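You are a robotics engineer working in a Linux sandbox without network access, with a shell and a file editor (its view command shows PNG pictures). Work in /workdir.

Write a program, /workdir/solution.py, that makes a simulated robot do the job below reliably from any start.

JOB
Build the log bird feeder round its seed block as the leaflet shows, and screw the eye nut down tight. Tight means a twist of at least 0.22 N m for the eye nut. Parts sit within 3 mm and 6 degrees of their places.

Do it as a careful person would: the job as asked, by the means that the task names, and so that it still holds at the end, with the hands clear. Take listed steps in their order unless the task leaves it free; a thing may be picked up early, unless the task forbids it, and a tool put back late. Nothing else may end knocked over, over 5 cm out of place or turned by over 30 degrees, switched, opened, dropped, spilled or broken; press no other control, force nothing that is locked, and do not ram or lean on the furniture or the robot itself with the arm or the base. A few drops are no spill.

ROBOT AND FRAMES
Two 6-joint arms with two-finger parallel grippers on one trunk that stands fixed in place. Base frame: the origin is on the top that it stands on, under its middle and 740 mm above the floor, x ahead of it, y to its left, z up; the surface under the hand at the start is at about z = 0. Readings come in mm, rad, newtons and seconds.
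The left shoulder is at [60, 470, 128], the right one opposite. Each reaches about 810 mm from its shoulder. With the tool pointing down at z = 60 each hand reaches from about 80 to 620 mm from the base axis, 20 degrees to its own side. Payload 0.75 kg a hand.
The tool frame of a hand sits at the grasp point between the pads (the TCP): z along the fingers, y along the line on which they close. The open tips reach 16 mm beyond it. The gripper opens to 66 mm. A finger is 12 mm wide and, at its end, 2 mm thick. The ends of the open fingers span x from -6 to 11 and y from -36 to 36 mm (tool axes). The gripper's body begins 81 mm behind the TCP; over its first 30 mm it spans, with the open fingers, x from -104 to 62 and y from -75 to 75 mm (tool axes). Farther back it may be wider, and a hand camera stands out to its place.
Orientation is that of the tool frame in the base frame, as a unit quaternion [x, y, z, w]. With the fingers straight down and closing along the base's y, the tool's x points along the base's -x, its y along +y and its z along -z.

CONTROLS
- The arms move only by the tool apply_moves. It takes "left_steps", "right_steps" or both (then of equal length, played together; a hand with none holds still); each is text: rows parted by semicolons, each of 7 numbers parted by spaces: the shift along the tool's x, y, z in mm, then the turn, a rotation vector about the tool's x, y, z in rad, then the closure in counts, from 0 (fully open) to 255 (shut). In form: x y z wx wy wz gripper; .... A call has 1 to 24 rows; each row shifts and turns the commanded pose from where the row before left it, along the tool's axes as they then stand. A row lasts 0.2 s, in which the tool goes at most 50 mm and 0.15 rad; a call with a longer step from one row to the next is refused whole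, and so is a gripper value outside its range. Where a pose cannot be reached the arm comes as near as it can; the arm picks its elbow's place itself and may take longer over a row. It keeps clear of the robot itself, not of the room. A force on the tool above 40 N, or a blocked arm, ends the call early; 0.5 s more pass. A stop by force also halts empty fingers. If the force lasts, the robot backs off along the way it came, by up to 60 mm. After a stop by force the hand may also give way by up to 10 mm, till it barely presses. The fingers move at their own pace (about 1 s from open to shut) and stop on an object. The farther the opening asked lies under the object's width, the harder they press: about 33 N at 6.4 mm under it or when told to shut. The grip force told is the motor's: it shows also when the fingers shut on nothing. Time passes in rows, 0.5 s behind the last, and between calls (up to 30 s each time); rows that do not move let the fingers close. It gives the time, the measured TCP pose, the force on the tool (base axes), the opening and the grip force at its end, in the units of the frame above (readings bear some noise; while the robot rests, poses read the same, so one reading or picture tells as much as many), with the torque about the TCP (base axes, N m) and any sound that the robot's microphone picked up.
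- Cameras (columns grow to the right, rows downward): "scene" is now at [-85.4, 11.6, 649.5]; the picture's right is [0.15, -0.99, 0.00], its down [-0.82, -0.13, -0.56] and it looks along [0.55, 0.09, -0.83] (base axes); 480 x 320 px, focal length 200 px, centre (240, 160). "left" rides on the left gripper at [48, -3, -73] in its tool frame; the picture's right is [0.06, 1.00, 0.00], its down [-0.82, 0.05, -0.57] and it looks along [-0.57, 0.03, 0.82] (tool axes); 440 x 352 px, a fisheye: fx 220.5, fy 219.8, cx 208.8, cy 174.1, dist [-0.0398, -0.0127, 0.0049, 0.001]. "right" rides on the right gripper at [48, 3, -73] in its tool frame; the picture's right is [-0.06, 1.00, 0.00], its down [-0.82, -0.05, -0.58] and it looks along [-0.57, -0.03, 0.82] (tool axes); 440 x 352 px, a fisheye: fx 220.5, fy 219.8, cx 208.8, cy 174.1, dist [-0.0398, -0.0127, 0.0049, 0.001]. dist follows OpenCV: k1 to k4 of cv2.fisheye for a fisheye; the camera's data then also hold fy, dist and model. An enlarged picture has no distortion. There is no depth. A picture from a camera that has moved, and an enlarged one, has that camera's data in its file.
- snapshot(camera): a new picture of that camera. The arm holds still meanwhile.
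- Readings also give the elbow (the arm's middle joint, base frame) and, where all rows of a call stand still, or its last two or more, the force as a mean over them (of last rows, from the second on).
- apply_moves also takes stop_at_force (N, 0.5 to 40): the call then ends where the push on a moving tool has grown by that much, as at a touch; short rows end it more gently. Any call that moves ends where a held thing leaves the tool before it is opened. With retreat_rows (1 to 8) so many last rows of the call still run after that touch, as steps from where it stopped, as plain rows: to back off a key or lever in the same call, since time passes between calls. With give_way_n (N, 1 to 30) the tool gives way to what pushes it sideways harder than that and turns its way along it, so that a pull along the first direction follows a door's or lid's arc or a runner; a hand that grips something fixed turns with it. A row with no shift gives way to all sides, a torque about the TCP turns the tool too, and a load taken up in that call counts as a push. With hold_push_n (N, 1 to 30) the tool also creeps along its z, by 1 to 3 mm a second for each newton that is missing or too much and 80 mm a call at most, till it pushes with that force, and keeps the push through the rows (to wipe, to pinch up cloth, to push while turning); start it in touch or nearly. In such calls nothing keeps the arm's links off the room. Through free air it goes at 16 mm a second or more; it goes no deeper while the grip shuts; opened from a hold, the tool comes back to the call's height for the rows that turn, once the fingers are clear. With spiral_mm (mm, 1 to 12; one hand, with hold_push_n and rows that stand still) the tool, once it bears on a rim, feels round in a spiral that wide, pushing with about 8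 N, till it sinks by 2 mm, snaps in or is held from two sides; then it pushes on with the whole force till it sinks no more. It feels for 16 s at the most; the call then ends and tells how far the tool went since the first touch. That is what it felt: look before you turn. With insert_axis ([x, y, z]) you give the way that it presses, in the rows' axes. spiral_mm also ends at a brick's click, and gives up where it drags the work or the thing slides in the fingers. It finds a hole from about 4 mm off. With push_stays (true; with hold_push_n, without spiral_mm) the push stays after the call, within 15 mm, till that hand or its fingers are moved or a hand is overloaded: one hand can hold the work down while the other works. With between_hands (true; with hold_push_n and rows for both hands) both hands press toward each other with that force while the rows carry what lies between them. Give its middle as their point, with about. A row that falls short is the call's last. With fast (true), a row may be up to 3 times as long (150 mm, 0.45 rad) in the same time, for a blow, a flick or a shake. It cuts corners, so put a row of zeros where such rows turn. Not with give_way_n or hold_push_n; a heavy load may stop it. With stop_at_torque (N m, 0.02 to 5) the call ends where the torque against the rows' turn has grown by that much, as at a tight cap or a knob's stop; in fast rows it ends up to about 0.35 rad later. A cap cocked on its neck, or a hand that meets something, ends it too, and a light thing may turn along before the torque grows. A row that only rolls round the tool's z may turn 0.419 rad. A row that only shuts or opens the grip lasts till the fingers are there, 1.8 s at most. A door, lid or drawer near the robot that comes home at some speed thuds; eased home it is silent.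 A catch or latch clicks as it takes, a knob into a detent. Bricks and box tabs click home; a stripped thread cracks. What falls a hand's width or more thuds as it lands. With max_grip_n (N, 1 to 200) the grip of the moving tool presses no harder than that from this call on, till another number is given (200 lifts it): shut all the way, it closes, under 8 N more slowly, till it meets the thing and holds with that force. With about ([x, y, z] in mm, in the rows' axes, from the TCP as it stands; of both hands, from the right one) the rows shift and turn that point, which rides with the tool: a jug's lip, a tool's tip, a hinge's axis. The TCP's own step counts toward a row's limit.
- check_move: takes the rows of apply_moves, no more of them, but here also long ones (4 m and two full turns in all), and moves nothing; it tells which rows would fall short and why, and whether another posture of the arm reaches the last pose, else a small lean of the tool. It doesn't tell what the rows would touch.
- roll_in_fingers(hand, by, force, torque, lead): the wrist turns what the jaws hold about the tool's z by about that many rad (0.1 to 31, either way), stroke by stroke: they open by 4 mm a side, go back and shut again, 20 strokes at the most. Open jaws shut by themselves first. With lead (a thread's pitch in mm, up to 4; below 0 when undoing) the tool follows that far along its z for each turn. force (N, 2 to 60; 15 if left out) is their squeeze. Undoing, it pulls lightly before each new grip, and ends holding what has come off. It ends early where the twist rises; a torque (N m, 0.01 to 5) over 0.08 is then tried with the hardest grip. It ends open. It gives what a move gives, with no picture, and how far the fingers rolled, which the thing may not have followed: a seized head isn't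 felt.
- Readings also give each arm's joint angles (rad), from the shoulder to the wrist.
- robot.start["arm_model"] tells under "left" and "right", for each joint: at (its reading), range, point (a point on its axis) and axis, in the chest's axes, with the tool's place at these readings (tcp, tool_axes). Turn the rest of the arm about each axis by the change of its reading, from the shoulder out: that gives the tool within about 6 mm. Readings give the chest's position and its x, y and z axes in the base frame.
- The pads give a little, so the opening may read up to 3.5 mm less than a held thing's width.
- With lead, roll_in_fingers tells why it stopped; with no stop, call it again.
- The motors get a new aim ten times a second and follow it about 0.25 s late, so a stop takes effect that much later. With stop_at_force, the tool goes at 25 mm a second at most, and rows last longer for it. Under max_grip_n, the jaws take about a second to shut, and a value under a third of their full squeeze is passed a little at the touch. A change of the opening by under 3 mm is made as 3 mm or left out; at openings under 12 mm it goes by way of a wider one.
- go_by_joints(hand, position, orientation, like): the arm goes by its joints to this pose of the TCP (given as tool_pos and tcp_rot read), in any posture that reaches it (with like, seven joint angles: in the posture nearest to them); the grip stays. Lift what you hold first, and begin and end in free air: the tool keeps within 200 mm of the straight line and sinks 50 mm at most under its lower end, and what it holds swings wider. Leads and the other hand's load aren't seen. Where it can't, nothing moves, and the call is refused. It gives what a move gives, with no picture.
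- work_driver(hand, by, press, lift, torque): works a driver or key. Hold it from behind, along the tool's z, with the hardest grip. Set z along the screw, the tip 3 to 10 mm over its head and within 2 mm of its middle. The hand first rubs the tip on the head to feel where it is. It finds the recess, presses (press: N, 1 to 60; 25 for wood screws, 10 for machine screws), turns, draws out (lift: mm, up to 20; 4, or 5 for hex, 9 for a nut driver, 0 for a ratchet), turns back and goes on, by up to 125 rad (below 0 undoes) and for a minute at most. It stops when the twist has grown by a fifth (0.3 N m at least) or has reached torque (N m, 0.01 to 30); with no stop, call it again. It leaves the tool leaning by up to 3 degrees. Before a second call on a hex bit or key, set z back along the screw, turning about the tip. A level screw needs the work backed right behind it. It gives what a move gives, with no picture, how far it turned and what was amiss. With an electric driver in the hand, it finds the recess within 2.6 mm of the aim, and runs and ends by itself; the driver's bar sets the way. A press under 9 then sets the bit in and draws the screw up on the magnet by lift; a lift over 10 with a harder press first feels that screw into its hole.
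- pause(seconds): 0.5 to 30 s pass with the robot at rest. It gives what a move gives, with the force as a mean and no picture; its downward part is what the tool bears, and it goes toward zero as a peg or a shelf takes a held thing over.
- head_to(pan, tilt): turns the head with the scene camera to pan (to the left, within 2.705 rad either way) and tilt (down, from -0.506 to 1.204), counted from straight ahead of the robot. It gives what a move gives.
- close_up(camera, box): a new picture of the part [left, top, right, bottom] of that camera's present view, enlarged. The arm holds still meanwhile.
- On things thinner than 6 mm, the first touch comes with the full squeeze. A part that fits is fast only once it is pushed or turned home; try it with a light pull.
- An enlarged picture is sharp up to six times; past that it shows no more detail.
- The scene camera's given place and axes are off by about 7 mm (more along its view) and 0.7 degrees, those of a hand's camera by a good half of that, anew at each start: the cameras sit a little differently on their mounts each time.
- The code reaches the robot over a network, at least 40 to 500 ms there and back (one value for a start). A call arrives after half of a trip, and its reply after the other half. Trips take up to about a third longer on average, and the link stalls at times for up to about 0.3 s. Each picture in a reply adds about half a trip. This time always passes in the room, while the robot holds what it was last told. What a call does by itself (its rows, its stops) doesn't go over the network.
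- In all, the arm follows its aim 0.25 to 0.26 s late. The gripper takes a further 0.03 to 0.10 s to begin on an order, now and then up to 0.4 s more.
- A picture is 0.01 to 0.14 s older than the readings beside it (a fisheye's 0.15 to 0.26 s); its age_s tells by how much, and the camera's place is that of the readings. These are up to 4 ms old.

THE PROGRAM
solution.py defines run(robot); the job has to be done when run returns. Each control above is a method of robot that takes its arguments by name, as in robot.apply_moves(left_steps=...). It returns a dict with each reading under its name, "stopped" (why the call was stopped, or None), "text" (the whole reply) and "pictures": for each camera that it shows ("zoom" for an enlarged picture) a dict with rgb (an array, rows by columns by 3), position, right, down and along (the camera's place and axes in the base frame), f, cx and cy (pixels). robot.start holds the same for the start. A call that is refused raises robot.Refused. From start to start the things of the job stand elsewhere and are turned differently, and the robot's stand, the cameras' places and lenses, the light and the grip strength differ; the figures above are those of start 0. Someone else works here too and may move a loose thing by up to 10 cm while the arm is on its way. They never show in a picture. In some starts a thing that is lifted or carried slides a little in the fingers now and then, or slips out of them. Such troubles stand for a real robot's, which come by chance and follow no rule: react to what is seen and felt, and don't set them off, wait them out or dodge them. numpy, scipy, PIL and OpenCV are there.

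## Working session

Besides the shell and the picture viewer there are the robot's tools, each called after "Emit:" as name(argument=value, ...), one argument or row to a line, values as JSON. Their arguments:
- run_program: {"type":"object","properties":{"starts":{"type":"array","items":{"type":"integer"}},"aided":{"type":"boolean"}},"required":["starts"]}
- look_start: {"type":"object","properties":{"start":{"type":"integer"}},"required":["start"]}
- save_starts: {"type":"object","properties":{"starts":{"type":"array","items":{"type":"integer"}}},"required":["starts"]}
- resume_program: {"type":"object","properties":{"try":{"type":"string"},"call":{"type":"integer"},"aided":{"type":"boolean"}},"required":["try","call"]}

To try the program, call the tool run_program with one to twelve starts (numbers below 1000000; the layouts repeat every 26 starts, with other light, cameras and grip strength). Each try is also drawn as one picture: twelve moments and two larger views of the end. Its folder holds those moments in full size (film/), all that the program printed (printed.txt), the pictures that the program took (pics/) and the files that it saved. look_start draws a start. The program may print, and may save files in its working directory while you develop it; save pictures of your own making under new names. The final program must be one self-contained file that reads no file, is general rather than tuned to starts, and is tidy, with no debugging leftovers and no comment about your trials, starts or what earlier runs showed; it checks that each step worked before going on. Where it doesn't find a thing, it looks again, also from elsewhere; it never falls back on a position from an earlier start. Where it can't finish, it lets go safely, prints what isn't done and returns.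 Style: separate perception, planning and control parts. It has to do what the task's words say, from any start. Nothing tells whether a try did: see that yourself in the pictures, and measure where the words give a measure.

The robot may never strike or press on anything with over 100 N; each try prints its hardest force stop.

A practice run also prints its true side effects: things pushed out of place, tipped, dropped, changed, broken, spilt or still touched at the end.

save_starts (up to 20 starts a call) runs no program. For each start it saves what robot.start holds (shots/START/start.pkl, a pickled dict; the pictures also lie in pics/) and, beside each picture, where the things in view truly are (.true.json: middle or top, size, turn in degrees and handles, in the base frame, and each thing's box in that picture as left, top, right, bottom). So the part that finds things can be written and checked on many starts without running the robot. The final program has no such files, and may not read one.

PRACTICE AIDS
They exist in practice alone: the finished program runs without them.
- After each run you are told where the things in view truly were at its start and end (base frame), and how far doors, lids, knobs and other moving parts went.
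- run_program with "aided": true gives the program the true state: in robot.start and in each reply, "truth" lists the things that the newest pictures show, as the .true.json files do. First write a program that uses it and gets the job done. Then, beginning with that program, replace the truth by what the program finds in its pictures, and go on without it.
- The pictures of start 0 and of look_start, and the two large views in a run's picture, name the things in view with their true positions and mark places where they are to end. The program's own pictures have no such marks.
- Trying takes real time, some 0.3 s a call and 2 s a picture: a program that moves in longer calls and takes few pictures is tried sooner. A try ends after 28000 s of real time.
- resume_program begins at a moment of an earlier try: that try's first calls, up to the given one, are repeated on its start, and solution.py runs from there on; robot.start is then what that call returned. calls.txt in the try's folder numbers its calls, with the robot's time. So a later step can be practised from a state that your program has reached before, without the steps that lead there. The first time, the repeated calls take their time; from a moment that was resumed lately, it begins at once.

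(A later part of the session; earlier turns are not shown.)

```bash
cd /workdir && cat src/h_control.py src/i_looks.py
```

```text
# ======================================================================================
# Control: the arms
# ======================================================================================

SHUT = 255


class Trouble(Exception):
    """A step has not worked out."""


class Refusal(Trouble):
    """The robot has refused a call, and has not moved."""


class Slip(Trouble):
    """The held part has left the fingers of an arm."""

    def __init__(self, arm):
        super().__init__(f'a part has slipped from the {arm.side} hand')
        self.arm = arm


class Drift:
    """Where the hand truly is for given joint readings, as learnt from looks.

    The state is an offset for each joint, a shift and a turn of the arm's foot, and a twist
    of the hand that holds only near the posture of the last look. It is lost till it has been
    learnt from an overview, and again when looks fail one after another.
    """

    NEAR = np.diag([1.5] * 3 + [0.006] * 3) ** 2

    def __init__(self, plain):
        self.plain, self.link = plain, copy.copy(plain)
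        self.forget()

    def forget(self):
        self.link.zero, self.link.shoulder, self.link.lean = self.plain.zero, self.plain.shoulder, self.plain.lean
        self.state, self.last, self.misses = np.zeros(18), np.zeros(6), 2
        self.covariance = np.diag([0.03] * 6 + [7.0] * 3 + [0.012] * 3 + [0.0] * 6) ** 2
        self.covariance[12:, 12:] = self.NEAR

    @property
    def lost(self):
        return self.misses > 1

    def _kept(self, joints):
        return np.exp(-np.linalg.norm((joints - self.last) * (2, 2, 2, 1, 1, 0.5)) ** 2)

    def hand(self, joints):
        return nudge(self.link.tool(joints), self._kept(joints) * self.state[12:])

    def posture(self, hand):
        near = self._kept(self.link.postures(hand)[0]) * self.state[12:]
        return self.link.postures(nudge(hand, -near))[0]

    def _foresee(self, joints):
        """The hand's twist for each of the state's numbers, and the state's covariance, in this posture."""
        foot = np.eye(6)
        foot[:3, 3:] = np.cross(np.eye(3), self.link.tool(joints)[:3, 3] - self.link.shoulder).T
        keep = np.concatenate([np.ones(12), np.full(6, min(self._kept(joints), 0.95))])
        covariance = self.covariance * np.outer(keep, keep)
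        covariance[12:, 12:] += (1 - keep[-1] ** 2) * self.NEAR
        return np.hstack([self.link.jacobian(joints), foot, np.eye(6)]), covariance

    def doubt(self, joints):
        """The covariance of the hand's pose."""
        basis, covariance = self._foresee(joints)
        return basis @ covariance @ basis.T

    def learn(self, joints, hand, doubt):
        """Take in a look that has put the hand at this pose, and has left this doubt."""
        basis, covariance = self._foresee(joints)
        before = basis @ covariance @ basis.T
        gain = covariance @ basis.T @ np.linalg.inv(before)
        error = offset(hand, self.hand(joints))
        self.state[12:] *= self._kept(joints)
        self.state += gain @ error
        self.covariance, self.last, self.misses = covariance - gain @ (before - doubt) @ gain.T, joints, 0
        self.link.zero = self.state[:6].copy()
        self.link.shoulder, self.link.lean = self.plain.shoulder + self.state[6:9], rotation(self.state[9:12])
        self.state[12:] = offset(hand, self.link.tool(joints))


class Play:
    """How far each joint's command must lead it: by its sag, and by its friction in the way that it goes."""

    SCATTER = np.array([1.6, 2.2, 2.8, 3.3, 3.0, 3.3]) / 1000
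    LEAST_MOVE = np.array([0.9, 0.9, 1.0, 2.4, 1.8, 3.5]) / 1000

    def __init__(self):
        self.state = np.array([[0, -12, -2, 0, -3, 0], [2.5, 14, 6, 2.5, 2.5, 3]]).T / 1000
        self.covariance = np.array([np.diag([0.012, 0.4 * friction]) ** 2 for friction in self.state[:, 1]])
        self.way = np.zeros(6)

    @property
    def sag(self):
        return self.state[:, 0]

    def loosen(self, change):
        """Allow for a change of the load that the joints bear."""
        self.covariance[:, 0, 0] += (change * np.array([0.15, 1, 1, 0.8, 0.6, 0.4])) ** 2

    def commands(self, start, postures):
        """Commands for these postures. A joint that need not move is left in the middle of its play."""
        self.way, commands = np.zeros(6), []
        for posture in postures:
            moves = np.abs(posture - start) > self.LEAST_MOVE
            self.way, start = np.where(moves, np.sign(posture - start), self.way), np.where(moves, posture, start)
            commands.append(start + self.sag + self.way * self.state[:, 1])
        return np.array(commands)

    def learn(self, start, goal, end):
        """Take in where the joints have come to rest after a move through free air."""
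        self.loosen(0.0007 + 0.012 * min(np.abs(goal - start).max(), 1.0))
        error = goal - end + 0.002 * self.way * (np.abs(end - start) < 0.0005)
        for k in np.flatnonzero((self.way != 0) | (np.abs(error) > 0.005)):
            basis = np.array([1, self.way[k] or -np.sign(error[k])])
            spread = self.covariance[k] @ basis
            gain = spread / (basis @ spread + self.SCATTER[k] ** 2)
            self.state[k] += gain * (error[k] + (self.way[k] - basis[1]) * self.state[k, 1])
            self.covariance[k] += np.diag([0, 0.0002 ** 2]) - np.outer(gain, spread)


class TwistGauge:
    """Tells the twist on a turned nut from the joints' friction, which shows in the same reading.

    The friction is what was read on earlier strokes, with the hand at about the same heading.
    """

    def __init__(self):
        self.headings, self.readings = [], []

    def twist(self, hand, torque):
        now = heading(hand[:3, 2])
        near = [reading for at, reading in zip(self.headings, self.readings) if abs(wrapped(at - now)) < 15]
        self.headings.append(now)
        self.readings.append(torque[2])
        return torque[2] - (np.median(near) if len(near) > 2 else 0.4)


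class Arm:
    """One arm: the bodies that stand for it, and its moves. Poses are true ones, not readings."""

    def __init__(self, rig, side):
        self.rig, self.side = rig, side
        start = rig.robot.start
        self.plain = Linkage(start['arm_model'][side], start['chest position'])
        self.drift = Drift(self.plain)
        self.link = self.drift.link
        self.hand = Body(np.eye(4))
        self.held, self.width, self.closure = None, 0.0, 0
        self.play = Play()
        self.read(start)
        self.aim, self.aim_known, self.weight = self.plain.tool(self.joints), False, 0.0
        reading = pose(start[side + '_tool_pos'], Rotation.from_quat(start[side + '_tcp_rot']).as_matrix())
        self.camera = Camera(inverse(reading) @ given_pose(start['pictures'][side]), self.hand)

    def read(self, reply):
        self.joints = np.array(reply[self.side + '_joint angles'])[Linkage.REAL]
        self.opening, self.torque = reply[self.side + '_opening'], reply.get(self.side + '_torque')
        self.hand.pose = self.drift.hand(self.joints)
        self.bodies = gripper_bodies(self.hand, self.opening) + limb_bodies(self.link, self.joints)
        self.tips, self.roots, self.palm = self.bodies[:2], self.bodies[2:4], self.bodies[4]

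    def load(self):
        """The dots of what the hand holds, in its own frame; or None."""
        return self.held and carry(self.held.local, self.held.kind.dots)

    def bodies_at(self, hand, opening):
        return gripper_bodies(Body(hand), opening) + limb_bodies(self.link, self.drift.posture(hand))

    def _rows(self, aims):
        """Rows that take the commanded pose through these poses, split where a step is too long."""
        rows = []
        for aim in aims:
            distance, angle = apart(aim, self.aim)
            count = int(max(distance / 48, angle / 8.3)) + 1
            start, twist = self.aim, offset(aim, self.aim)
            for k in range(1, count + 1):
                target = nudge(start, twist * k / count)
                step, self.aim = inverse(self.aim) @ target, target
                rows.append(' '.join(f'{value:.5f}' for value in [*step[:3, 3], *rotvec(step)]) + f' {self.closure}')
        return rows

    def send(self, aims, **options):
        """Play the rows for these commanded poses."""
        rows = self._rows(aims)
        for first in range(0, len(rows), 24):
            self._heed(self.rig.call('apply_moves', **{self.side + '_steps': ';'.join(rows[first:first + 24])}, **options))

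    def lose_aim(self):
        self.aim, self.aim_known, self.weight = self.plain.tool(self.joints + self.play.sag), False, 0.0

    def renew_aim(self, aim=None):
        """In free air, make the commanded pose known again: where the hand is, or at a new aim."""
        aim = self.plain.tool(self.joints + self.play.sag) if aim is None else aim
        like = np.zeros(7)
        like[Linkage.REAL] = self.plain.postures(aim)[0]
        reply = self.rig.call('go_by_joints', hand=self.side, position=aim[:3, 3].tolist(),
                              orientation=Rotation.from_matrix(aim[:3, :3]).as_quat().tolist(), like=like.tolist())
        self.aim, self.aim_known = aim, True
        self._heed(reply)

    def _heed(self, reply):
        """Raise the trouble, if any, that the reply to a move tells of."""
        stopped = reply['stopped'] or ''
        if stopped:
            self.lose_aim()
        if self.held and ('left the tool' in stopped or self.opening < self.width - 5.5):
            raise Slip(self)
        if stopped:
            raise Trouble(f'the {self.side} arm was stopped: {stopped}')

    def _paced(self, postures, pace):
        """Postures for the rows of a move along these, at up to pace mm a row, gentle at both ends."""
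        places = carry(self.plain.tool(postures), [(0, 0, 0), (0, 0, -200), (150, 0, 0)])
        steps = np.maximum(np.linalg.norm(np.diff(places, axis=0), axis=2).max(axis=1),
                           200 * np.abs(np.diff(postures, axis=0)).max(axis=1))
        along = np.concatenate([[0], np.cumsum(steps + 1e-6)])
        count = int(along[-1] / pace + min(along[-1] / 8, 2.5)) + 1
        speeds = np.minimum(np.minimum(np.arange(count), np.arange(count)[::-1]) + 1, 3)
        at = along[-1] * np.cumsum(speeds) / speeds.sum()
        return np.column_stack([np.interp(at, along, column) for column in postures.T])

    def follow(self, postures, pace=30.0, free=True):
        """Move through these postures. In free air, learn from where the joints come to rest."""
        start, goal = self.joints, postures[-1]
        aims = shift(z=-self.weight) @ self.plain.tool(self.play.commands(start, self._paced(np.vstack([start, postures]), pace)))
        self.send([*aims, aims[-1]])
        if free and np.abs(goal - self.joints).max() > 0.07:
            self.lose_aim()
            raise Trouble(f'the {self.side} arm has fallen short')
        if free:
            self.play.learn(start, goal, self.joints)

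    def trace(self, poses, pace=15.0, free=True):
        """Move the hand through these poses."""
        postures = np.array([self.drift.posture(p) for p in poses])
        if jumps([self.joints, *postures]):
            raise Trouble(f'the {self.side} wrist is at the end of its range')
        if self.link.postures(np.array(poses))[1].max() > 606:
            raise Trouble(f'the {self.side} arm does not reach so far')
        self.follow(postures, pace, free)

    def glide(self, goal, pace=15.0, within=None, free=True):
        """Move the hand straight to a pose, and then correct it till it is within so many mm."""
        self.trace(line(self.hand.pose, goal)[1:], pace, free)
        if within:
            self.settle(goal, within)

    def settle(self, goal, within, marks=((0, 0, 0), (0, 0, -40), (0, 40, 0))):
        """Correct the hand till some points of it are within so many mm across, and twice that in height."""
        for attempt in range(10):
            error = (carry(goal, marks) - carry(self.hand.pose, marks)) * (1, 1, 0.5)
            if np.linalg.norm(error, axis=1).max() < within * (1 + attempt / 10):
                return
            self.trace([goal])

    def travel(self, goal, space, pace=None):
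        """Take the hand to a pose by a free path."""
        if not self.aim_known:
            with contextlib.suppress(Refusal):
                self.renew_aim()
        corners = Path(self.link, self.joints, self.drift.posture(goal), self.opening, space, self.load()).find()
        if corners is None:
            raise Trouble(f'no free path for the {self.side} arm')
        self.follow(np.vstack([np.linspace(a, b, 20)[1:] for a, b in zip(corners, corners[1:])]), pace or (25.0 if self.held else 35.0))

    def dip(self, depth):
        """Lower the hand by the shoulder alone. The other joints are held by their friction, and so add no scatter."""
        step = np.eye(6)[1] * depth / -self.link.jacobian(self.joints)[2, 1]
        self.follow((self.joints + step)[None], pace=3.0, free=False)

    def press(self, depth):
        """Aim so many mm lower for a moment. The aim also leans toward the shoulder, for the arm slides outward as it yields."""
        aim, way = self.aim, -Z - 0.18 * unit((self.hand.position - self.link.shoulder) * (1, 1, 0))
        for shares in ((0.5, 1.0), (0.5, 0.0)):
            self.send([shift(*way * depth * share) @ aim for share in shares])

    def bear_down(self, weight):
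        """Aim so many mm below the hand's way from now on: each mm presses with about 0.4 N."""
        change, self.weight = weight - self.weight, weight
        if change:
            self.send([shift(z=-change * share) @ self.aim for share in (0.5, 1.0)])

    def spread(self, opening):
        """Set the fingers so far apart."""
        self.closure = int(round(SHUT * (1 - np.clip(opening / FULL_OPENING, 0, 1))))
        self.send([self.aim] * 2)

    def let_go(self, room):
        """Open the fingers so much wider than the held part, and return that part."""
        part, self.held = self.held, None
        self.spread(self.width + room)
        return part

    def squeeze(self, force):
        self.closure = SHUT
        self.send([self.aim] * 3, max_grip_n=force)


class Rig:
    """The robot with its two arms, whose bodies follow every reply."""

    def __init__(self, robot):
        self.robot = robot
        self.arms = [Arm(self, 'left'), Arm(self, 'right')]

    def call(self, control, **arguments):
        try:
            reply = getattr(self.robot, control)(**arguments)
        except self.robot.Refused as refusal:
            raise Refusal(f'{control} was refused: {refusal}') from refusal
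        for arm in self.arms:
            if arm.side + '_joint angles' in reply:
                arm.read(reply)
        return reply

    def other(self, arm):
        return self.arms[arm is self.arms[0]]

    def bodies(self):
        return [body for arm in self.arms for body in arm.bodies]


# ======================================================================================
< truncated lines 329-360 >
...array([3, 2]) * min(int(self.wide.focal[0] / 5), 53)
        top = self.wide.project(np.array([760.0, 0, 70]))[1]
        corner = np.clip([self.wide.size[0] / 2 - 1.5 * tile[0], top], 0, self.wide.size - tile * (3, 2)).astype(int)
        rows = [[self._picture('scene', [*(corner + tile * (i, j)), *(corner + tile * (i + 1, j + 1))])
                 for i in range(3)] for j in range(2)]
        joined = np.vstack([np.hstack([picture['rgb'] for picture in row]) for row in rows])
        return View(dict(rows[0][0], rgb=joined), self.head)

    def _robot_in(self, view):
        """The bodies of the robot that may show in a view."""
        own = [arm.palm for arm in self.rig.arms if view.rides_on(arm.hand)]
        return [body for body in self.rig.bodies() if body not in own]

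    def blockers(self, view):
        """All that may hide something from a view."""
        return [self.world.table, *self.world.parts, *self._robot_in(view)]

    def calibrate_hand(self, arm):
        """Find where the hand's camera sits, from the fingertips at several openings.

        The first, rough fit is to pictures in which all that is dark has one shade, so that only the fingers' outline shows.
        """
        arm.camera.balance(self._picture(arm.side))
        rough, fine = [], []
        for opening in (25.0, 45.0, FULL_OPENING):
            arm.spread(opening)
            picture = self._picture(arm.side, (100, 80, 320, 300))
            dark = np.all(cv2.blur(picture['rgb'], (3, 3)) * arm.camera.gains < 85, axis=2, keepdims=True)
            rough.append((View(dict(picture, rgb=np.where(dark, 45 / arm.camera.gains, picture['rgb'])), arm.camera), arm.tips, arm.roots))
            fine.append((View(picture, arm.camera), arm.tips, arm.roots))
        given, options = arm.camera.local, []
        for x, y in ((0, 0), (5, 0), (-5, 0), (0, 5), (0, -5)):
            arm.camera.local = given
            fit = Fit(rough, {arm.camera: information(4.0, 0.4)})
            arm.camera.local = shift(x, y) @ given
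            share = fit.run((24, 16, 12, 8, 5, 3)).support(*(body for _, tips, _ in rough for body in tips))[0]
            options.append((share, arm.camera.local))
            if share > 0.7:
                break
        arm.camera.local, fit.sights = max(options, key=lambda option: option[0])[1], fine
        fit.run((2, 1, 1))

    def first_survey(self):
        """Find all things from the head; turn it and start anew while one of the fixtures is missing."""
        for pan, tilt in ((0.0, 0.9), (0.1, 0.82), (-0.1, 0.96)):
            self.rig.call('head_to', pan=pan, tilt=tilt)
            self._survey_anew()
            if not any(self.world.lacks(kind) for kind in FIXTURES):
                return
        if self.world.lacks(FLOOR):
            raise Trouble('the feeder floor is not in sight')

    def _survey_anew(self):
        """Set up the head camera by the things that stand on the table, and find the parts."""
        world, picture = self.world, self._picture('scene')
        self.head = Camera(given_pose(picture))
        self.head.balance(picture)
        self.wide = View(picture, self.head)
        view = self._panorama()
        world.table, world.parts = find_table(self.wide), []
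        if not world.discover(view, (RACK, FLOOR), self.rig.bodies(), (0.7, 0.6, 0.5)):
            return
        ahead = self.head.pose[:3, 2]
        along = shift(*(ahead * np.mean([part.position[2] for part in world.parts]) / -ahead[2]))
        for body in (self.head, *world.parts):
            body.pose = along @ body.pose
        self._settle(view, world.parts, [], information(12.0, 0.7))
        world.table = find_table(self.wide)
        world.room = surroundings(world.table)
        for leaflet in world.discover(self.wide, (LEAFLET,), self.rig.bodies(), (0.75, 0.6, 0.4)):
            lower(leaflet, self.head.position, [])
        world.discover(view, KINDS[1:], self.rig.bodies(), self.BARS)
        for tray in world.of(PARTS_TRAY):
            if sum(carry(inverse(tray.pose), gable.position)[1] for gable in world.of(GABLE) if gable.pose[2, 2] > 0.9) > 0:
                tray.pose = tray.pose @ turn(Z, 180)
        self._settle(view, world.of(*KINDS[1:]), world.of(FLOOR, RACK, PARTS_TRAY), information(5.0, 0.5))
        for part in world.of(LOG, GABLE, ROOF):
            part.sure = part.pose[2, 2] > 0.9 and part.position[2] > RAIL_TOP + 5

    def _settle(self, view, parts, grounds, head_belief=None):
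        """Put these parts down on the grounds, and fit them (and perhaps the head camera) to a view."""
        for part in sorted(parts, key=lambda part: part.kind not in FIXTURES):
            lower(part, view.position, grounds)
        free = {part: rest_belief(part.kind) for part in parts}
        if head_belief is not None:
            free[self.head] = head_belief
        return Fit([(view, parts, self.blockers(view))], free).run((4.0, 2.0, 1.5))

    def _discover(self, view, kinds, bars):
        """Add and return the lacking parts of these kinds that a view shows, and still shows once they are put down."""
        world = self.world
        grounds = [part for part in world.parts if part.sure and part.kind is not LEAFLET]
        found = world.discover(view, kinds, self._robot_in(view), bars)
        fit = found and self._settle(view, found, grounds)
        false = [part for part in found if weighed(fit.support(part)) < part.kind.bar - 0.1 or not on_table(world.table, part)]
        world.parts = [part for part in world.parts if part not in false]
        return [part for part in found if part not in false]

    def survey(self):
        """From the head: follow the feeder if it has moved, forget what has gone and find what is lacking."""
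        world, view = self.world, self._panorama()
        parts, feeder = world.loose(), world.feeder()
        free = {part: rest_belief(part.kind, 0.05, 3.0, 3.0) for part in (*parts, world.floor)}
        free[self.head] = information(2.5, 0.2)
        fit = Fit([(view, [*parts, *feeder, *world.of(RACK, PARTS_TRAY)], self.blockers(view))], free).run((4.0, 2.0, 1.5))
        gone = [part for part in parts if fit.support(part)[0] < part.kind.bar and fit.support(part)[1] > 0.8 * part.kind.size]
        share = fit.support(*feeder)[0]
        fit.undo([part for part in parts if apart(part.local, fit.belief[part])[0] < 5])
        for part in gone:
            world.forget(part)
        if share < 0.55:
            self._follow_feeder(view, share)
        self._discover(view, [kind for kind in KINDS if kind not in FIXTURES], self.BARS)
        world.stale = False

    def _follow_feeder(self, view, share):
        """Seek the feeder round its last place; take the new place if more of its outline shows there."""
        feeder, blockers = self.world.feeder(), self.blockers(view)
        floor, before = feeder[0], feeder[0].pose
        floor.pose = best_slide(view, feeder, blockers, before, 112.0, 90.0)[0]
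        fit = Fit([(view, feeder, blockers)], {floor: rest_belief(FLOOR)}).run((6.0, 3.0, 1.5))
        if fit.support(*feeder)[0] < share + 0.05:
            floor.pose = before

    def explore(self, arm, kind, place):
        """From the hand: find parts of a kind round a place, anew unless one is clearly as it was thought to be."""
        for part in self.world.loose(kind):
            if not part.sure and np.linalg.norm(part.middle - place) < 30:
                if kind is NUT:
                    self.world.forget(part)
                elif self._confirm(arm, part, 0.68):
                    return
        self.look(arm)
        for part in self._discover(View(self._picture(arm.side), arm.camera), [kind], self.BARS[-1:] * 2):
            if np.linalg.norm(part.middle - place) < 50 + kind.size / 4:
                self._confirm(arm, part, kind.bar + 0.05)

    def _confirm(self, arm, part, bar):
        """Look closely at a part. It becomes sure if such a share of its outline shows, and is forgotten if not."""
        part.sure = self.look(arm, part, close=(part.middle, 0.6 * part.kind.size + 15), variants=part.mix_ups) > bar
        if not part.sure:
            self.world.forget(part)
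        return part.sure

    def judge(self, arm, part):
        """Look at a part of the feeder, which becomes sure if it clearly sits right; return what was found."""
        seat, kind = part.local, part.kind
        variants = [turn(Z, angle) for angle in range(20, 180, 20)] if kind is NUT else ()
        share = self.look(arm, part, close=(part.middle, 45.0) if kind in (COLLAR, NUT) else None, variants=variants)
        found, askew = part.local, 0.0
        if kind is not NUT:
            error, part.local = offset(found, seat), seat
            askew = max(np.linalg.norm(error[:2]) / 2.7, abs(error[2]) / (2.5 + kind.drop), np.linalg.norm(error[3:]) / (5 * DEG))
        part.sure = share > 0.45 and askew < 0.85
        return Finding(share, askew, found)

    def _sight(self, view):
        """The parts that lie in a view, with all that may hide them."""
        parts = [part for part in self.world.parts if part.kind is not LEAFLET
                 and view.shows(view.project(carry(part.pose, part.kind.dots))).any()]
        return view, parts, self.blockers(view)

    def _belief(self, part):
        """How firmly a part that is being worked on is taken to be where it was."""
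        if part.parent is None:
            return rest_belief(part.kind, slip=4.0, swing=4.0)
        if part.parent is not self.world.floor:
            return information((1.5, 0.5, 1.5), (1.5, 3.0, 1.5), part.parent.pose)
        return information((0.3, 0.3, 1.0), (0.2, 0.2, 10.0)) if part.kind is NUT else information(2.0, 3.0)

    def look(self, arm, target=None, close=None, helper=None, head=None, variants=()):
        """Fit the hand, what it holds, the feeder and the target to new pictures; tell what share of it, or of all, shows.

        close and head are balls (centre, radius) to enlarge in the hand's and the head's camera; helper
        is the other arm, whose camera then looks too; variants are other turns that the target may have.
        With the floor as the target, the roof and the collar are fitted anew in their play round the rod.
        """
        world, arms = self.world, [arm, helper] if helper else [arm]
        wholes = [View(self._picture(each.side), each.camera) for each in arms]
        closes = [self._close_view(each.side, whole, *close) for each, whole in zip(arms, wholes) if close]
        sights = [self._sight(view) for view in wholes + closes]
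        from_head = [self._sight(self._close_view('scene', self.wide, *head))] if head else []
        seen = list(dict.fromkeys(part for _, parts, _ in sights + from_head for part in parts))
        worked = [part for part in seen if part is target or any(part is each.held for each in self.rig.arms)]
        others = [part for part in world.loose() if part in seen and part is not target]
        free = {each.hand: np.linalg.inv(each.drift.doubt(each.joints)) for each in arms}
        free.update({part: information(2.0, 2.0) for part in others})
        free[world.floor] = information((2.0, 2.0, 0.1), (0.1, 0.1, 0.7))
        free.update({part: self._belief(part) for part in worked})
        if target is world.floor:
            free.update({part: information(1.5, 2.0) for part in world.feeder() if part.kind in (ROOF, COLLAR)})
        if head:
            free[self.head] = information(2.5, 0.2)
        for each, whole in zip(arms, wholes):
            self._swing_hand(each, whole, seen)
        fit = Fit(sights + from_head, free).run((8.0, 4.0, 2.0, 1.2))
        supports, (share, length) = {part: fit.support(part) for part in seen}, fit.support(*seen)
        fit.undo(others + [self.head] * bool(head))
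        if share < 0.38 and length > 200:
            fit.undo(free)
            arm.drift.misses += 1
            raise Trouble(f'the {arm.side} camera does not show things where they should be')
        for each in arms:
            each.drift.learn(each.joints, each.hand.pose, fit.covariance_of(each.hand))
        for part in others:
            if part.sure and supports[part][0] < 0.25 and supports[part][1] > 200:
                part.sure, world.stale = False, True
        for part in worked:
            if part.kind in (LOG, GABLE) and part.parent:
                supports[part] = self._find_notches(sights, part, part.parent.pose @ fit.belief[part])
            if part.kind not in FIXTURES:
                supports[part] = self._reconsider(sights, part, supports[part], variants if part is target else ())
        if arm.held in seen and supports[arm.held][0] < arm.held.kind.bar / 1.5 and supports[arm.held][1] > 200:
            raise Trouble(f'the {arm.held.kind.name} has shifted in the fingers')
        return weighed(supports.get(target, (0.0, 0.0)), 250.0 if close else 100.0) if target else share

    def _swing_hand(self, arm, view, seen):
        """Where the hand's lean is in much doubt, find it roughly by the colours."""
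        doubt = np.sqrt(np.diag(arm.drift.doubt(arm.joints))[3:].sum()) / DEG
        resting = [part for part in seen if not part.rides_on(arm.hand)]
        if doubt > 1.5 and resting:
            wrist = carry(arm.hand.pose, -150 * Z)
            swing_into_place([view], arm.hand, wrist, resting, self.blockers(view), min(2.5 * doubt, 7.0))

    def _find_notches(self, sights, part, before):
        """A log's outline hardly shows where it is lengthwise: try it at several places along its former one."""
        starts = [before @ shift(x=along) for along in (0, -3, 3, -6, 6)]
        return best_fit(sights, part, [*starts, part.pose], self._belief(part), (2.0, 1.2))

    def _reconsider(self, sights, part, support, variants):
        """Try a fitted part also where it may have slid or been pushed to, and in other turns; return its support."""
        starts = [part.pose] + [part.pose @ variant for variant in variants]
        held = part.parent not in (None, self.world.floor)
        frame = part.parent.pose @ turn(X, 90) if held else pose(part.middle)
        if part.kind is NUT and held and support[0] < 0.68:
            slips = [shift(x, y) @ turn(Z, angle) for x, y, angle in itertools.product((0, -4, 4), (0, -4, 4), (0, -12, 12))]
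            return best_fit(sights, part, frame @ slips @ inverse(frame) @ part.pose, self._belief(part), (12.0, 6.0, 3.0, 1.2))
        if part.kind is not NUT and (part.parent is not self.world.floor or part.kind.mouth is None):
            view, _, blockers = sights[0]
            reach, degrees = (15.0, 12.0) if support[0] > 0.5 else (24.0, 48.0)
            elsewhere, gain = best_slide(view, [part], blockers, frame, reach, degrees)
            starts += [elsewhere] if gain > 0.05 else []
        return best_fit(sights, part, starts, self._belief(part)) if len(starts) > 1 else support
```

```bash
cd /workdir && cat src/g_planning.py
```

```text
# ======================================================================================
# Planning: free space, grasps and paths
# ======================================================================================

class Space:
    """The distance to the nearest obstacle, on a grid over the table."""

    CELL, FAR = 4.0, 68.0
    LOW, SIZE = np.array([40.0, -820.0, -8.0]), np.array([196, 411, 113])

    def __init__(self, bodies):
        heights = self.LOW[2] + self.CELL * np.arange(self.SIZE[2])
        self.grid = np.empty(self.SIZE, np.float32)
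        self.grid[:] = np.minimum(heights, self.FAR)
        for body in bodies:
            if body.stamp is None or max(apart(body.pose, body.stamp[0])) > 0.3:
                body.stamp = body.pose, [self._patch(solid, body.pose) for solid in body.shape.solids]
            for cells, distances in body.stamp[1]:
                np.minimum(self.grid[cells], distances, out=self.grid[cells])

    def _patch(self, solid, where):
        corners = (carry(where, solid.corners) - self.LOW) / self.CELL
        first = np.clip(corners.min(axis=0) - self.FAR / self.CELL, 0, self.SIZE).astype(int)
        last = np.clip(corners.max(axis=0) + self.FAR / self.CELL + 2, 0, self.SIZE).astype(int)
        cells = tuple(slice(a, b) for a, b in zip(first, last))
        x, y, z = (np.float32(low + self.CELL * index) for low, index in zip(self.LOW, np.ogrid[cells]))
        distances = np.full(last - first, -np.inf, np.float32)
        for a, b, c, d in np.float32(solid.planes @ inverse(where)):
            np.maximum(distances, (a * x + b * y) + (c * z + d), out=distances)
        return cells, distances

    def distance(self, points):
        index = ((points - self.LOW) / self.CELL).reshape(-1, 3)
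        return map_coordinates(self.grid, index.T, order=1, mode='nearest').reshape(points.shape[:-1])


class Outline:
    """The gripper as dots, each with the margin that it has to keep."""

    def __init__(self):
        pieces = [(TIPS[side], 5.0, side) for side in TIPS] + [(ROOTS[side], 12.0, side) for side in ROOTS]
        rows = [(*dot, side, 0.3 * (spacing - 5))
                for shape, spacing, side in [*pieces, (PALM, 18.0, 0)] for dot in shape.dots(spacing)]
        rows = np.array(rows)
        self.closed, self.side = rows[:, :3], rows[:, 3]
        self.margins = rows[:, 4] + 0.04 * np.maximum(-self.closed[:, 2], 0)

    def dots(self, openings):
        return self.closed + np.multiply.outer(np.multiply.outer(openings, self.side / 2), Y)


GRIPPER = Outline()
CAMERA_AXIS = unit((-0.57, 0.0, 0.82))


def gripper_bodies(hand, opening):
    """The fingertips, the fingers' roots and the palm of a hand."""
    fingers = [Body(shift(y=side * opening / 2), shapes[side], hand) for shapes in (TIPS, ROOTS) for side in (-1, 1)]
    return [*fingers, Body(np.eye(4), PALM, hand)]


def limb_bodies(link, posture):
    joints = (link.shoulder, *link.frames(posture)[:2])
    return [Body(pose(a, axes_from(b - a, np.cross(b - a, Z) + 1e-3)), LIMB) for a, b in zip(joints, joints[1:])]


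def clearance(link, postures, openings, space, load=None):
    """How far the arm, and the dots of what it holds, keep from obstacles in each posture."""
    tools, (upper_arm, forearm) = link.tool(postures), link.limbs(postures)
    gaps = [space.distance(carry(tools, GRIPPER.dots(openings))) - GRIPPER.margins,
            2 * (space.distance(upper_arm) - 44), 2 * (space.distance(forearm) - 45)]
    if load is not None:
        gaps.append(space.distance(carry(tools, load)))
    return np.hstack(gaps).min(axis=1)


def limits(link):
    """The range of each joint that moves keep to; the wrist stays bent, clear of its dead point."""
    low, high = link.low + 0.06, link.high - 0.06
    low[4], high[4] = 0.2, 1.85
    return low, high


def strain(link, tools):
    """The postures for these tool poses, and a cost for nearness to their limits (inf: beyond)."""
    postures, stretch = link.postures(tools)
    low, high = limits(link)
    room = np.minimum(postures - low, high - postures).min(axis=-1)
    cost = np.maximum(stretch - 565, 0) ** 2 / 500 + np.maximum(0.25 - room, 0) ** 2 * 40
    return postures, np.where((stretch < 600) & (room > 0), cost, np.inf)


def jumps(postures):
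    """Whether a joint leaps between postures for poses that are near each other, as it does at the end of its range."""
    return np.abs(np.diff(postures, axis=0)).max(axis=(0, -1), initial=0) > 1.2


def crowding(gap):
    """A cost for passing so near to something."""
    return np.where(gap > 1, np.maximum(7 - np.minimum(gap, 7), 0) ** 2 / 8, np.inf)


def blindness(tools):
    """A cost for a hand camera that looks past the table."""
    return np.maximum(np.arccos(np.clip(-tools[..., 2, :3] @ CAMERA_AXIS, -1, 1)) / DEG - 50, 0) ** 2 / 900


def stance_costs(link, stations, openings, space):
    """The cost of having the tool at all of several stations (stations x choices x 4 x 4)."""
    postures, cost = strain(link, stations)
    cost = cost.max(axis=0)
    cost[jumps(postures)] = np.inf
    openings = np.broadcast_to(openings, cost.shape)
    gap = np.full(len(cost), np.inf)
    for at_station in postures:
        live = np.flatnonzero(np.isfinite(cost) & (gap > 1))
        for chunk in np.array_split(live, len(live) // 500 + 1):
            gap[chunk] = np.minimum(gap[chunk], clearance(link, at_station[chunk], openings[chunk], space))
    return cost + crowding(gap)


class Path:
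    """Finds postures between which straight moves of the joints keep a safe distance from things."""

    WEIGHTS = np.array([3, 3, 2, 0.7, 1, 0.3])
    SAFE = 20.0

    def __init__(self, link, start, goal, opening, space, load=None):
        self.link, self.ends, self.setting = link, np.array([start, goal]), (opening, space, load)
        self.end_gaps, self.end_places = clearance(link, self.ends, *self.setting), link.tool(self.ends)[:, :3, 3]
        low, high = limits(link)
        self.low, self.high = np.minimum(low, self.ends.min(axis=0)), np.maximum(high, self.ends.max(axis=0))
        self.longest = max(603, *link.postures(link.tool(self.ends))[1] + 0.1)

    def advance(self, a, b):
        """The last safe posture on the way from a to b. Near its ends the path may be as close as they are."""
        postures = np.linspace(a, b, int(np.abs((b - a) * self.WEIGHTS).max() / 0.05) + 2)
        away = np.linalg.norm(self.link.tool(postures)[:, None, :3, 3] - self.end_places, axis=2)
        least = (self.end_gaps - 1 + 0.2 * np.maximum(away - 25, 0)).min(axis=1)
        safe = clearance(self.link, postures, *self.setting) >= np.minimum(least, self.SAFE)
        safe &= np.all((postures >= self.low - 1e-6) & (postures <= self.high + 1e-6), axis=1)
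        safe &= self.link.postures(self.link.tool(postures))[1] < self.longest
        return b if safe.all() else postures[max(np.argmin(safe) - 2, 0)]

    def free(self, *corners):
        return all(self.advance(a, b) is b for a, b in zip(corners, corners[1:]))

    def find(self):
        start, goal = self.ends
        retreats = ((0, 0), (30, 0), (70, 0), (130, 0), (30, 40), (110, 50))
        stops = [[self.link.postures(shift(z=up) @ self.link.tool(end) @ shift(z=-back))[0] for up, back in retreats]
                 for end in self.ends]
        stops = [[stop for stop in near_end if self.free(end, stop)] for end, near_end in zip(self.ends, stops)]
        ways = [[start, a, b, goal] for a, b in itertools.product(*stops)]
        for way in sorted(ways, key=lambda way: np.linalg.norm(np.diff(way, axis=0) * self.WEIGHTS, axis=1).sum()):
            if self.free(*way):
                return way
        way = self._explore()
        return way and self._shorten(way)

    def _explore(self):
        """Grow a tree of ways from each end toward random postures, till the two meet."""
        random = np.random.default_rng(0)
        trees = [[[end]] for end in self.ends]
        span = np.array([0.25, 0.5, 0.5, 0.7, 0.6, 0.7])

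        def grow(tree, target):
            way = min(tree, key=lambda way: np.linalg.norm((way[-1] - target) * self.WEIGHTS))
            tree.append([*way, self.advance(way[-1], target)])
            return tree[-1]

        for k in range(1500):
            middle = self.ends[0] + random.uniform(-0.1, 1.1) * (self.ends[1] - self.ends[0])
            one = grow(trees[k % 2], np.clip(middle + span * random.normal(size=6) * 0.6, self.low, self.high))
            other = grow(trees[1 - k % 2], one[-1])
            if other[-1] is one[-1]:
                return (one + other[::-1])[::1 - 2 * (k % 2)]
        return None

    def _shorten(self, way):
        for backward in (False, True):
            way = [a + share * (b - a) for a, b in zip(way, way[1:]) for share in (0, 0.33, 0.67)] + [way[-1]]
            way, kept = way[::-1], [0]
            while kept[-1] < len(way) - 1:
                farther = (k for k in range(len(way) - 1, kept[-1] + 1, -1) if self.free(way[kept[-1]], way[k]))
                kept.append(next(farther, kept[-1] + 1))
            way = [way[k] for k in kept]
        return way


# ======================================================================================
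# Planning: how each part gets to its seat
# ======================================================================================

BACK_OFF = 40.0  # mm from which a hand comes in to a part
FIRST_TURN = 45  # degrees by which the nut has to be turned before it is let go
Grip = collections.namedtuple('Grip', 'cost arm part tool width')


def cheapest(grips):
    return min((grip for grip in grips if np.isfinite(grip.cost)), key=lambda grip: grip.cost, default=None)


def entry_height(kind, seat):
    """How high over its seat a part with a hole is when that meets the tip of the rod."""
    return ROD_TOP - seat[2, 3] - kind.mouth


def best_turns(link, places, motions, tools, openings, space, further=()):
    """For each grasp, the least cost of moving a part so in one of these places, and that place.

    The further motions are not needed, but it is better if the arm can make them too.
    """
    at = (places[:, None] @ tools).reshape(-1, 4, 4)
    stations = [motion @ at for motion in motions]
    stations = np.array([*stations, stations[-1] @ shift(z=-BACK_OFF)])
    cost = stance_costs(link, stations, np.tile(np.minimum(openings, FULL_OPENING), len(places)), space) + blindness(at)
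    cost = (cost + sum(np.minimum(strain(link, motion @ at)[1], 0.7) for motion in further)).reshape(len(places), -1)
    return cost.min(axis=0), places[cost.argmin(axis=0)]


def among_best(costs, count):
    """Indices of so many of the finite costs: the least ones, with some variety."""
    order = np.argsort(costs + np.random.default_rng(0).uniform(0, 3, len(costs)))[:count]
    return order[np.isfinite(costs[order])]


class Planner:
    """Chooses the part, the arms and the grips for one seat. A grip's tool pose is in the part's frame.

    With each retry the grasps' costs are shaken more, so that other ways get their turn.
    """

    HAND_OVER = 4.0

    def __init__(self, arms, obstacles, kind, seat, retry=0):
        self.arms, self.obstacles, self.space, self.kind, self.seat = arms, obstacles, Space(obstacles), kind, seat
        self.random = np.random.default_rng(retry)
        self.costs = kind.costs + self.random.uniform(0, min(retry, 4), len(kind.costs))
        self.seatings = {arm: self.seating(arm, kind.tools, kind.widths) for arm in arms}
        self.hardness = min((cost + kind.costs).min() for cost, _ in self.seatings.values())

    def seating(self, arm, tools, widths):
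        """For each grasp, the cost of seating the part with it, and the part's pose there."""
        kind, seat = self.kind, self.seat
        rise = 25.0 if kind.mouth is None else entry_height(kind, seat) + 15
        motions = [shift(z=height) for height in np.linspace(rise, kind.drop, int(rise / 45) + 2)]
        turns = [seat @ turn(Z, -FIRST_TURN * share) @ inverse(seat) for share in (0.5, 1, 1.4, 1.8) if kind is NUT]
        return best_turns(arm.link, seat @ kind.seated, motions + turns[:2], tools, np.add(widths, 7), self.space, turns[2:])

    def held_seating(self, arm):
        """The cost of seating what an arm holds, and the part's pose there."""
        costs, places = self.seating(arm, inverse(arm.held.local)[None], [arm.width])
        return costs[0], places[0]

    def _takings(self, arm, part, grasps):
        kind = self.kind
        cost, places = best_turns(arm.link, part.pose @ kind.alike, [shift(z=25), np.eye(4)],
                                  kind.tools[grasps], kind.widths[grasps] + 12, self.space)
        return cost + self.costs[grasps], inverse(part.pose) @ places

    def taking(self, parts):
        """The grip on one of these parts that leads to the seat most easily, or None."""
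        kind, options = self.kind, []
        for arm in self.arms:
            later = self.seatings[arm][0]
            grasps = among_best(later + self.costs, 250)
            for part in parts if len(grasps) else ():
                cost, turns = self._takings(arm, part, grasps)
                k = np.argmin(cost + later[grasps])
                options.append(Grip(cost[k] + later[grasps[k]], arm, part, turns[k] @ kind.tools[grasps[k]], kind.widths[grasps[k]]))
        for arm in self.arms:
            if min((grip.cost for grip in options), default=np.inf) > self.HAND_OVER + self.hardness + 1.5:
                options += self._taking_to_hand_over(arm, parts)
        return cheapest(options)

    def lifting(self, parts):
        """The easiest grip on one of these parts, wherever it may lead; or None."""
        kind, options = self.kind, []
        grasps = among_best(self.costs, 600)
        for arm, part in itertools.product(self.arms, parts):
            cost, turns = self._takings(arm, part, grasps)
            k = np.argmin(cost)
            options.append(Grip(cost[k], arm, part, turns[k] @ kind.tools[grasps[k]], kind.widths[grasps[k]]))
        return cheapest(options)

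    def _taking_to_hand_over(self, giver, parts):
        kind = self.kind
        grasps = among_best(self.costs, 300)
        part, cost, turns = min(((part, *self._takings(giver, part, grasps)) for part in parts), key=lambda row: row[1].min())
        few = among_best(cost, 100)
        meeting = self.meeting(giver, kind.tools[grasps[few]], kind.widths[grasps[few]], cost[few]) if len(few) else None
        if meeting is None:
            return []
        k = few[meeting[0]]
        return [Grip(meeting[2].cost, giver, part, turns[k] @ kind.tools[grasps[k]], kind.widths[grasps[k]])]

    def meeting(self, giver, tools, widths, costs):
        """How one of the giver's grips is best handed on: its index, the part's pose and the taker's grip."""
        kind, taker = self.kind, self.arms[giver is self.arms[0]]
        later = np.tile(self.seatings[taker][0] + self.costs, len(kind.alike))
        few = among_best(later, 320)
        if not len(few):
            return None
        others, other_widths = (kind.alike[:, None] @ kind.tools).reshape(-1, 4, 4)[few], kind.widths[few % len(kind.tools)]
        places = self._meeting_places()
        mine, theirs = self._holding_costs(giver, places, tools), self._holding_costs(taker, places, others)
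        total = np.array([(column[:, None] + theirs).min(axis=0) for column in mine.T])
        total += costs[:, None] + later[few] + self._hand_gaps(tools, widths.max() + 8, others, other_widths + 10)
        for i, j in zip(*np.unravel_index(np.argsort(total, axis=None)[:600:12], total.shape)):
            for place in places[np.argsort(mine[:, i] + theirs[:, j])[:8]] if np.isfinite(total[i, j]) else ():
                if self._can_meet(giver, place @ tools[i], widths[i] + 8, taker, place @ others[j], other_widths[j] + 10):
                    return i, place, Grip(total[i, j] + self.HAND_OVER, taker, None, others[j], other_widths[j])
        return None

    def _meeting_places(self):
        """Random poses for the part in free air between the arms."""
        places = np.tile(np.eye(4), (6000, 1, 1))
        places[:, :3, :3] = Rotation.from_quat(self.random.normal(size=(len(places), 4))).as_matrix()
        places[:, :3, 3] = self.random.uniform((330, -170, 130), (500, 170, 380), (len(places), 3))
        return places[self.space.distance(carry(places, self.kind.dots[::3])).min(axis=1) > 45][:2000]

    def _holding_costs(self, arm, places, tools):
        """The cost of each grasp (columns) in each place (rows); low places are better than high ones."""
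        at = places[:, None] @ tools
        palm = self.space.distance(carry(at, [(0, 0, -150)]))[..., 0]
        return strain(arm.link, at)[1] + np.where(palm > 50, places[:, None, 2, 3] / 500, np.inf) + blindness(at) / 5

    @staticmethod
    def _hand_gaps(tools, opening, others, other_openings):
        """For each pair of grasps, a cost for the nearness of the two grippers."""
        bench = shift(440, 0, 330)
        space = Space(gripper_bodies(Body(bench), opening))
        dots = carry(others, GRIPPER.dots(other_openings)[:, ::3])
        return np.array([crowding((space.distance(carry(bench @ inverse(tool), dots)) - GRIPPER.margins[::3]).min(axis=1) / 1.5 - 2)
                         for tool in tools])

    def _can_meet(self, *hands):
        """Whether each of two hands can come to its pose, and leave it, while the other is at its own."""
        for (arm, tool, opening), (other, *there) in itertools.permutations((hands[:3], hands[3:])):
            space = Space(self.obstacles + other.bodies_at(*there))
            stations = np.array([[tool @ shift(z=-back)] for back in (0, 20, BACK_OFF)])
            if stance_costs(arm.link, stations, opening, space)[0] > 8:
                return False
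        return True


def tool_at(position, lean=0.0, toward=0.0):
    """A tool pose that points down, leaning by so many degrees toward a heading."""
    return shift(*position) @ turn(Z, toward) @ turn(Y, 180 - lean)


def near(kind):
    """The distance from which a hand's camera sees such a part well."""
    return 110.0 + 0.4 * kind.size


def plan_view(arms, place, distance, space, blockers, random, slant=30.0, across=(0, 0, 0)):
    """An arm, and a pose of its hand from which the camera sees a place past the fingers; or None.

    The line of sight is to be about so many degrees off the vertical, and perhaps across a direction.
    """
    turns = np.array([tool_at((0, 0, 0), lean, toward) @ turn(Z, flip)
                      for lean in range(0, 76, 15) for toward in range(0, 360, 20) for flip in (0, 180)])
    options = []
    for arm, farther in itertools.product(arms, (1.0, 1.3, 1.7)):
        camera, tools = arm.camera.local, turns.copy()
        gaze = unit(camera[:3, 2] - 0.3 * camera[:3, 1]) * distance * farther
        tools[:, :3, 3] = place - turns[:, :3, :3] @ (camera[:3, 3] + gaze)
        back = turns[:, :3, :3] @ -gaze
        postures, cost = strain(arm.link, tools)
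        cost += ((np.arccos(unit(back)[:, 2]) / DEG - slant) / 20) ** 2 + 6 * (farther - 1) + random.uniform(0, 1, len(cost))
        cost += 8 * (first_hit(blockers, place, back)[0] < 1) + 4 * (unit(back) @ across) ** 2
        cost += crowding(clearance(arm.link, postures, FULL_OPENING, space) / 3.5 - 6)
        options.append((cost.min(), arm, tools[np.argmin(cost)]))
    cost, arm, tool = min(options, key=lambda option: option[0])
    return (arm, tool) if np.isfinite(cost) else None


def search_places(world, kind):
    """Places from which to search the whole table, those first that are near where such a part was."""
    start = world.last_seen.get(kind, (world.loose(kind) or world.of(PARTS_TRAY) or [world.floor])[0].position)
    places = [np.array([x, y, 20.0]) for x in (400, 600) for y in range(-500, 501, 200)]
    return [np.array([*start[:2], 20.0])] + sorted(places, key=lambda place: np.linalg.norm(place - start))


def elbow_room(part):
    """The room round a part that a hand may need to take it."""
    return Body(pose(part.middle * (1, 1, 0)), Shape([Solid(extrude(circle(130, 12), 2, 0, 25), ANY)], step=100.0))


def hanging_poses(arm):
    """Poses of what an arm holds, with the fingers pointing down and all just clear of the ground."""
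    tools = np.array([tool_at((0, 0, 0), lean) @ turn(Z, flip) for lean in (0, 20, 40) for flip in (0, 180)])
    lowest = carry(tools, np.vstack([arm.load(), GRIPPER.dots(arm.width)]))[..., 2].min(axis=1)
    return np.array([shift(z=4 - low) @ tool @ arm.held.local for tool, low in zip(tools, lowest)])


def resting_places(arm, rests, table, obstacles, random):
    """Poses in which an arm can lay what it holds in one of these ways on a level top with room round it, the easiest first."""
    kind, space, count = arm.held.kind, Space(obstacles), 4000
    places = random.choice(rests, count)
    places[:, :3] = about(2, random.uniform(0, 2 * np.pi, count)) @ places[:, :3]
    places[:, :2, 3] += random.uniform((340, -560), (660, 560), (count, 2))
    feet = carry(places, block(kind.shape.low - 8, kind.shape.high + 8)) * (1, 1, 0)
    reach = first_hit([table, *obstacles], 1e5 * Z, feet.reshape(-1, 3) - 1e5 * Z)[0].reshape(count, -1)
    ground = np.where(np.isfinite(reach), np.maximum(1 - reach, 0) * 1e5, 1e3)
    places[:, 2, 3] += ground[:, 0]
    places = places[(np.ptp(ground, axis=1) < 1) & (ground[:, 0] < 15)]
    places = places[space.distance(carry(places, kind.dots[::2]) + 16 * Z).min(axis=1) > 14]
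    tools = shift(z=kind.drop) @ places @ inverse(arm.held.local)
    stations = np.array([shift(z=25) @ tools, tools, tools @ shift(z=-BACK_OFF)])
    cost = stance_costs(arm.link, stations, min(arm.width + 10, FULL_OPENING), space)
    cost += np.linalg.norm(places[:, :3, 3] - arm.held.position, axis=1) / 150
    return places[among_best(cost, 8)]


def rail_spots(world):
    """Poses on the rails of the tray and of the rack, with x along the rail."""
    on_tray = [shift(TRAY_RAIL_X + side * NOTCH_AT, TRAY_RAIL_Y + along, RAIL_TOP) @ turn(Z, 90)
               for side in (-1, 1) for along in (-20, 0, 20)]
    on_rack = [shift(along, row + side * NOTCH_AT, RAIL_TOP)
               for row in (-RACK_ROW, RACK_ROW) for side in (-1, 1) for along in (-70, 0, 70)]
    spots = [part.pose @ spot @ half for part in world.of(PARTS_TRAY, RACK)
             for spot in (on_rack if part.kind is RACK else on_tray) for half in spins(2)]
    return np.array(spots)


def plan_perch(arms, collar, spots, space):
    """The pinch that takes the collar to one of these spots, and its pose there; or None."""
    tools, options = collar_pinches(), []
    openings, motions = np.full(len(tools), 38.0), [shift(z=20), np.eye(4)]
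    for arm in arms:
        cost, places = best_turns(arm.link, collar.pose @ COLLAR.alike, motions, tools, openings, space)
        for spot in spots:
            total = cost + best_turns(arm.link, spot[None], motions, tools, openings, space)[0] + apart(spot, collar.pose)[0] / 100
            k = np.argmin(total)
            spin = inverse(collar.pose) @ places[k]
            options.append((Grip(total[k], arm, collar, spin @ tools[k], 27.0), spot @ inverse(spin)))
    return min((option for option in options if np.isfinite(option[0].cost)), key=lambda option: option[0].cost, default=None)


def turning_costs(link, arcs, opening, space):
    """The cost of each pose on some arcs (steps x arcs x 4 x 4). The joints are to move evenly, and the arm to stay bent."""
    at = arcs.reshape(-1, 4, 4)
    cost = stance_costs(link, np.array([at, at @ shift(z=-BACK_OFF)]), opening, space).reshape(len(arcs), -1)
    postures, stretch = link.postures(arcs)
    rate = np.abs(np.diff(postures, axis=0, prepend=postures[:1])).max(axis=2)
    cost += blindness(arcs) / 4 + np.maximum(stretch - 578, 0) ** 2 / 70 + np.maximum(rate / 0.15 - 1, 0) ** 2
    return np.where(rate < 0.7, cost, np.inf)


def clockwise(start, axis, angles):
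    """A pose turned clockwise by each of these angles, about the z of another pose."""
    return np.array([axis @ turn(Z, -angle) @ inverse(axis) @ start for angle in angles])


def free_turn(link, start, axis, least, most, space):
    """By how many degrees, between two bounds, a hand that holds the nut can turn it from where it is."""
    angles = np.arange(0, most + 1, 3)
    costs = turning_costs(link, clockwise(start, axis, angles)[:, None], 22.0, space)[:, 0]
    return angles[np.logical_and.accumulate((angles <= least) | np.isfinite(costs))][-1]


def plan_stroke(arms, nut, space):
    """A grip on the faces of the nut's ring, and the degrees by which to turn it clockwise; or None.

    It begins the easiest chain of strokes for the next half turn. The fingers may close a little ahead of the ring.
    """
    tools = np.array([half @ grasp((0, 0, RING_Z), pitch, flip, 12)
                      for half in spins(2) for pitch in range(45, 76, 5) for flip in (0, 180)])
    angles = np.arange(0, 301, 6)
    arcs = np.array([nut.pose @ turn(Z, -angle) for angle in angles])[:, None] @ tools
    costs = np.hstack([turning_costs(arm.link, arcs, 22.0, space) for arm in arms])
    onward = 20.0 * (angles < 180) - angles / 30
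    for now in np.flatnonzero(angles < 180)[::-1]:
        strokes = np.full((4, *costs.shape), np.inf)
        for ahead, stroke in enumerate(strokes):
            stroke[now + ahead + 2:] = np.maximum.accumulate(costs[now + ahead:])[2:] + ahead ** 2 + 3
        strokes += onward[:, None]
        onward[now] = min(onward[now], strokes.min())
    first, last, k = np.unravel_index(np.argmin(strokes), strokes.shape)
    grip = Grip(strokes.min(), arms[k // len(tools)], nut, turn(Z, -angles[first]) @ tools[k % len(tools)], 7.0)
    return cheapest([grip]) and (grip, angles[last] - angles[first])
```

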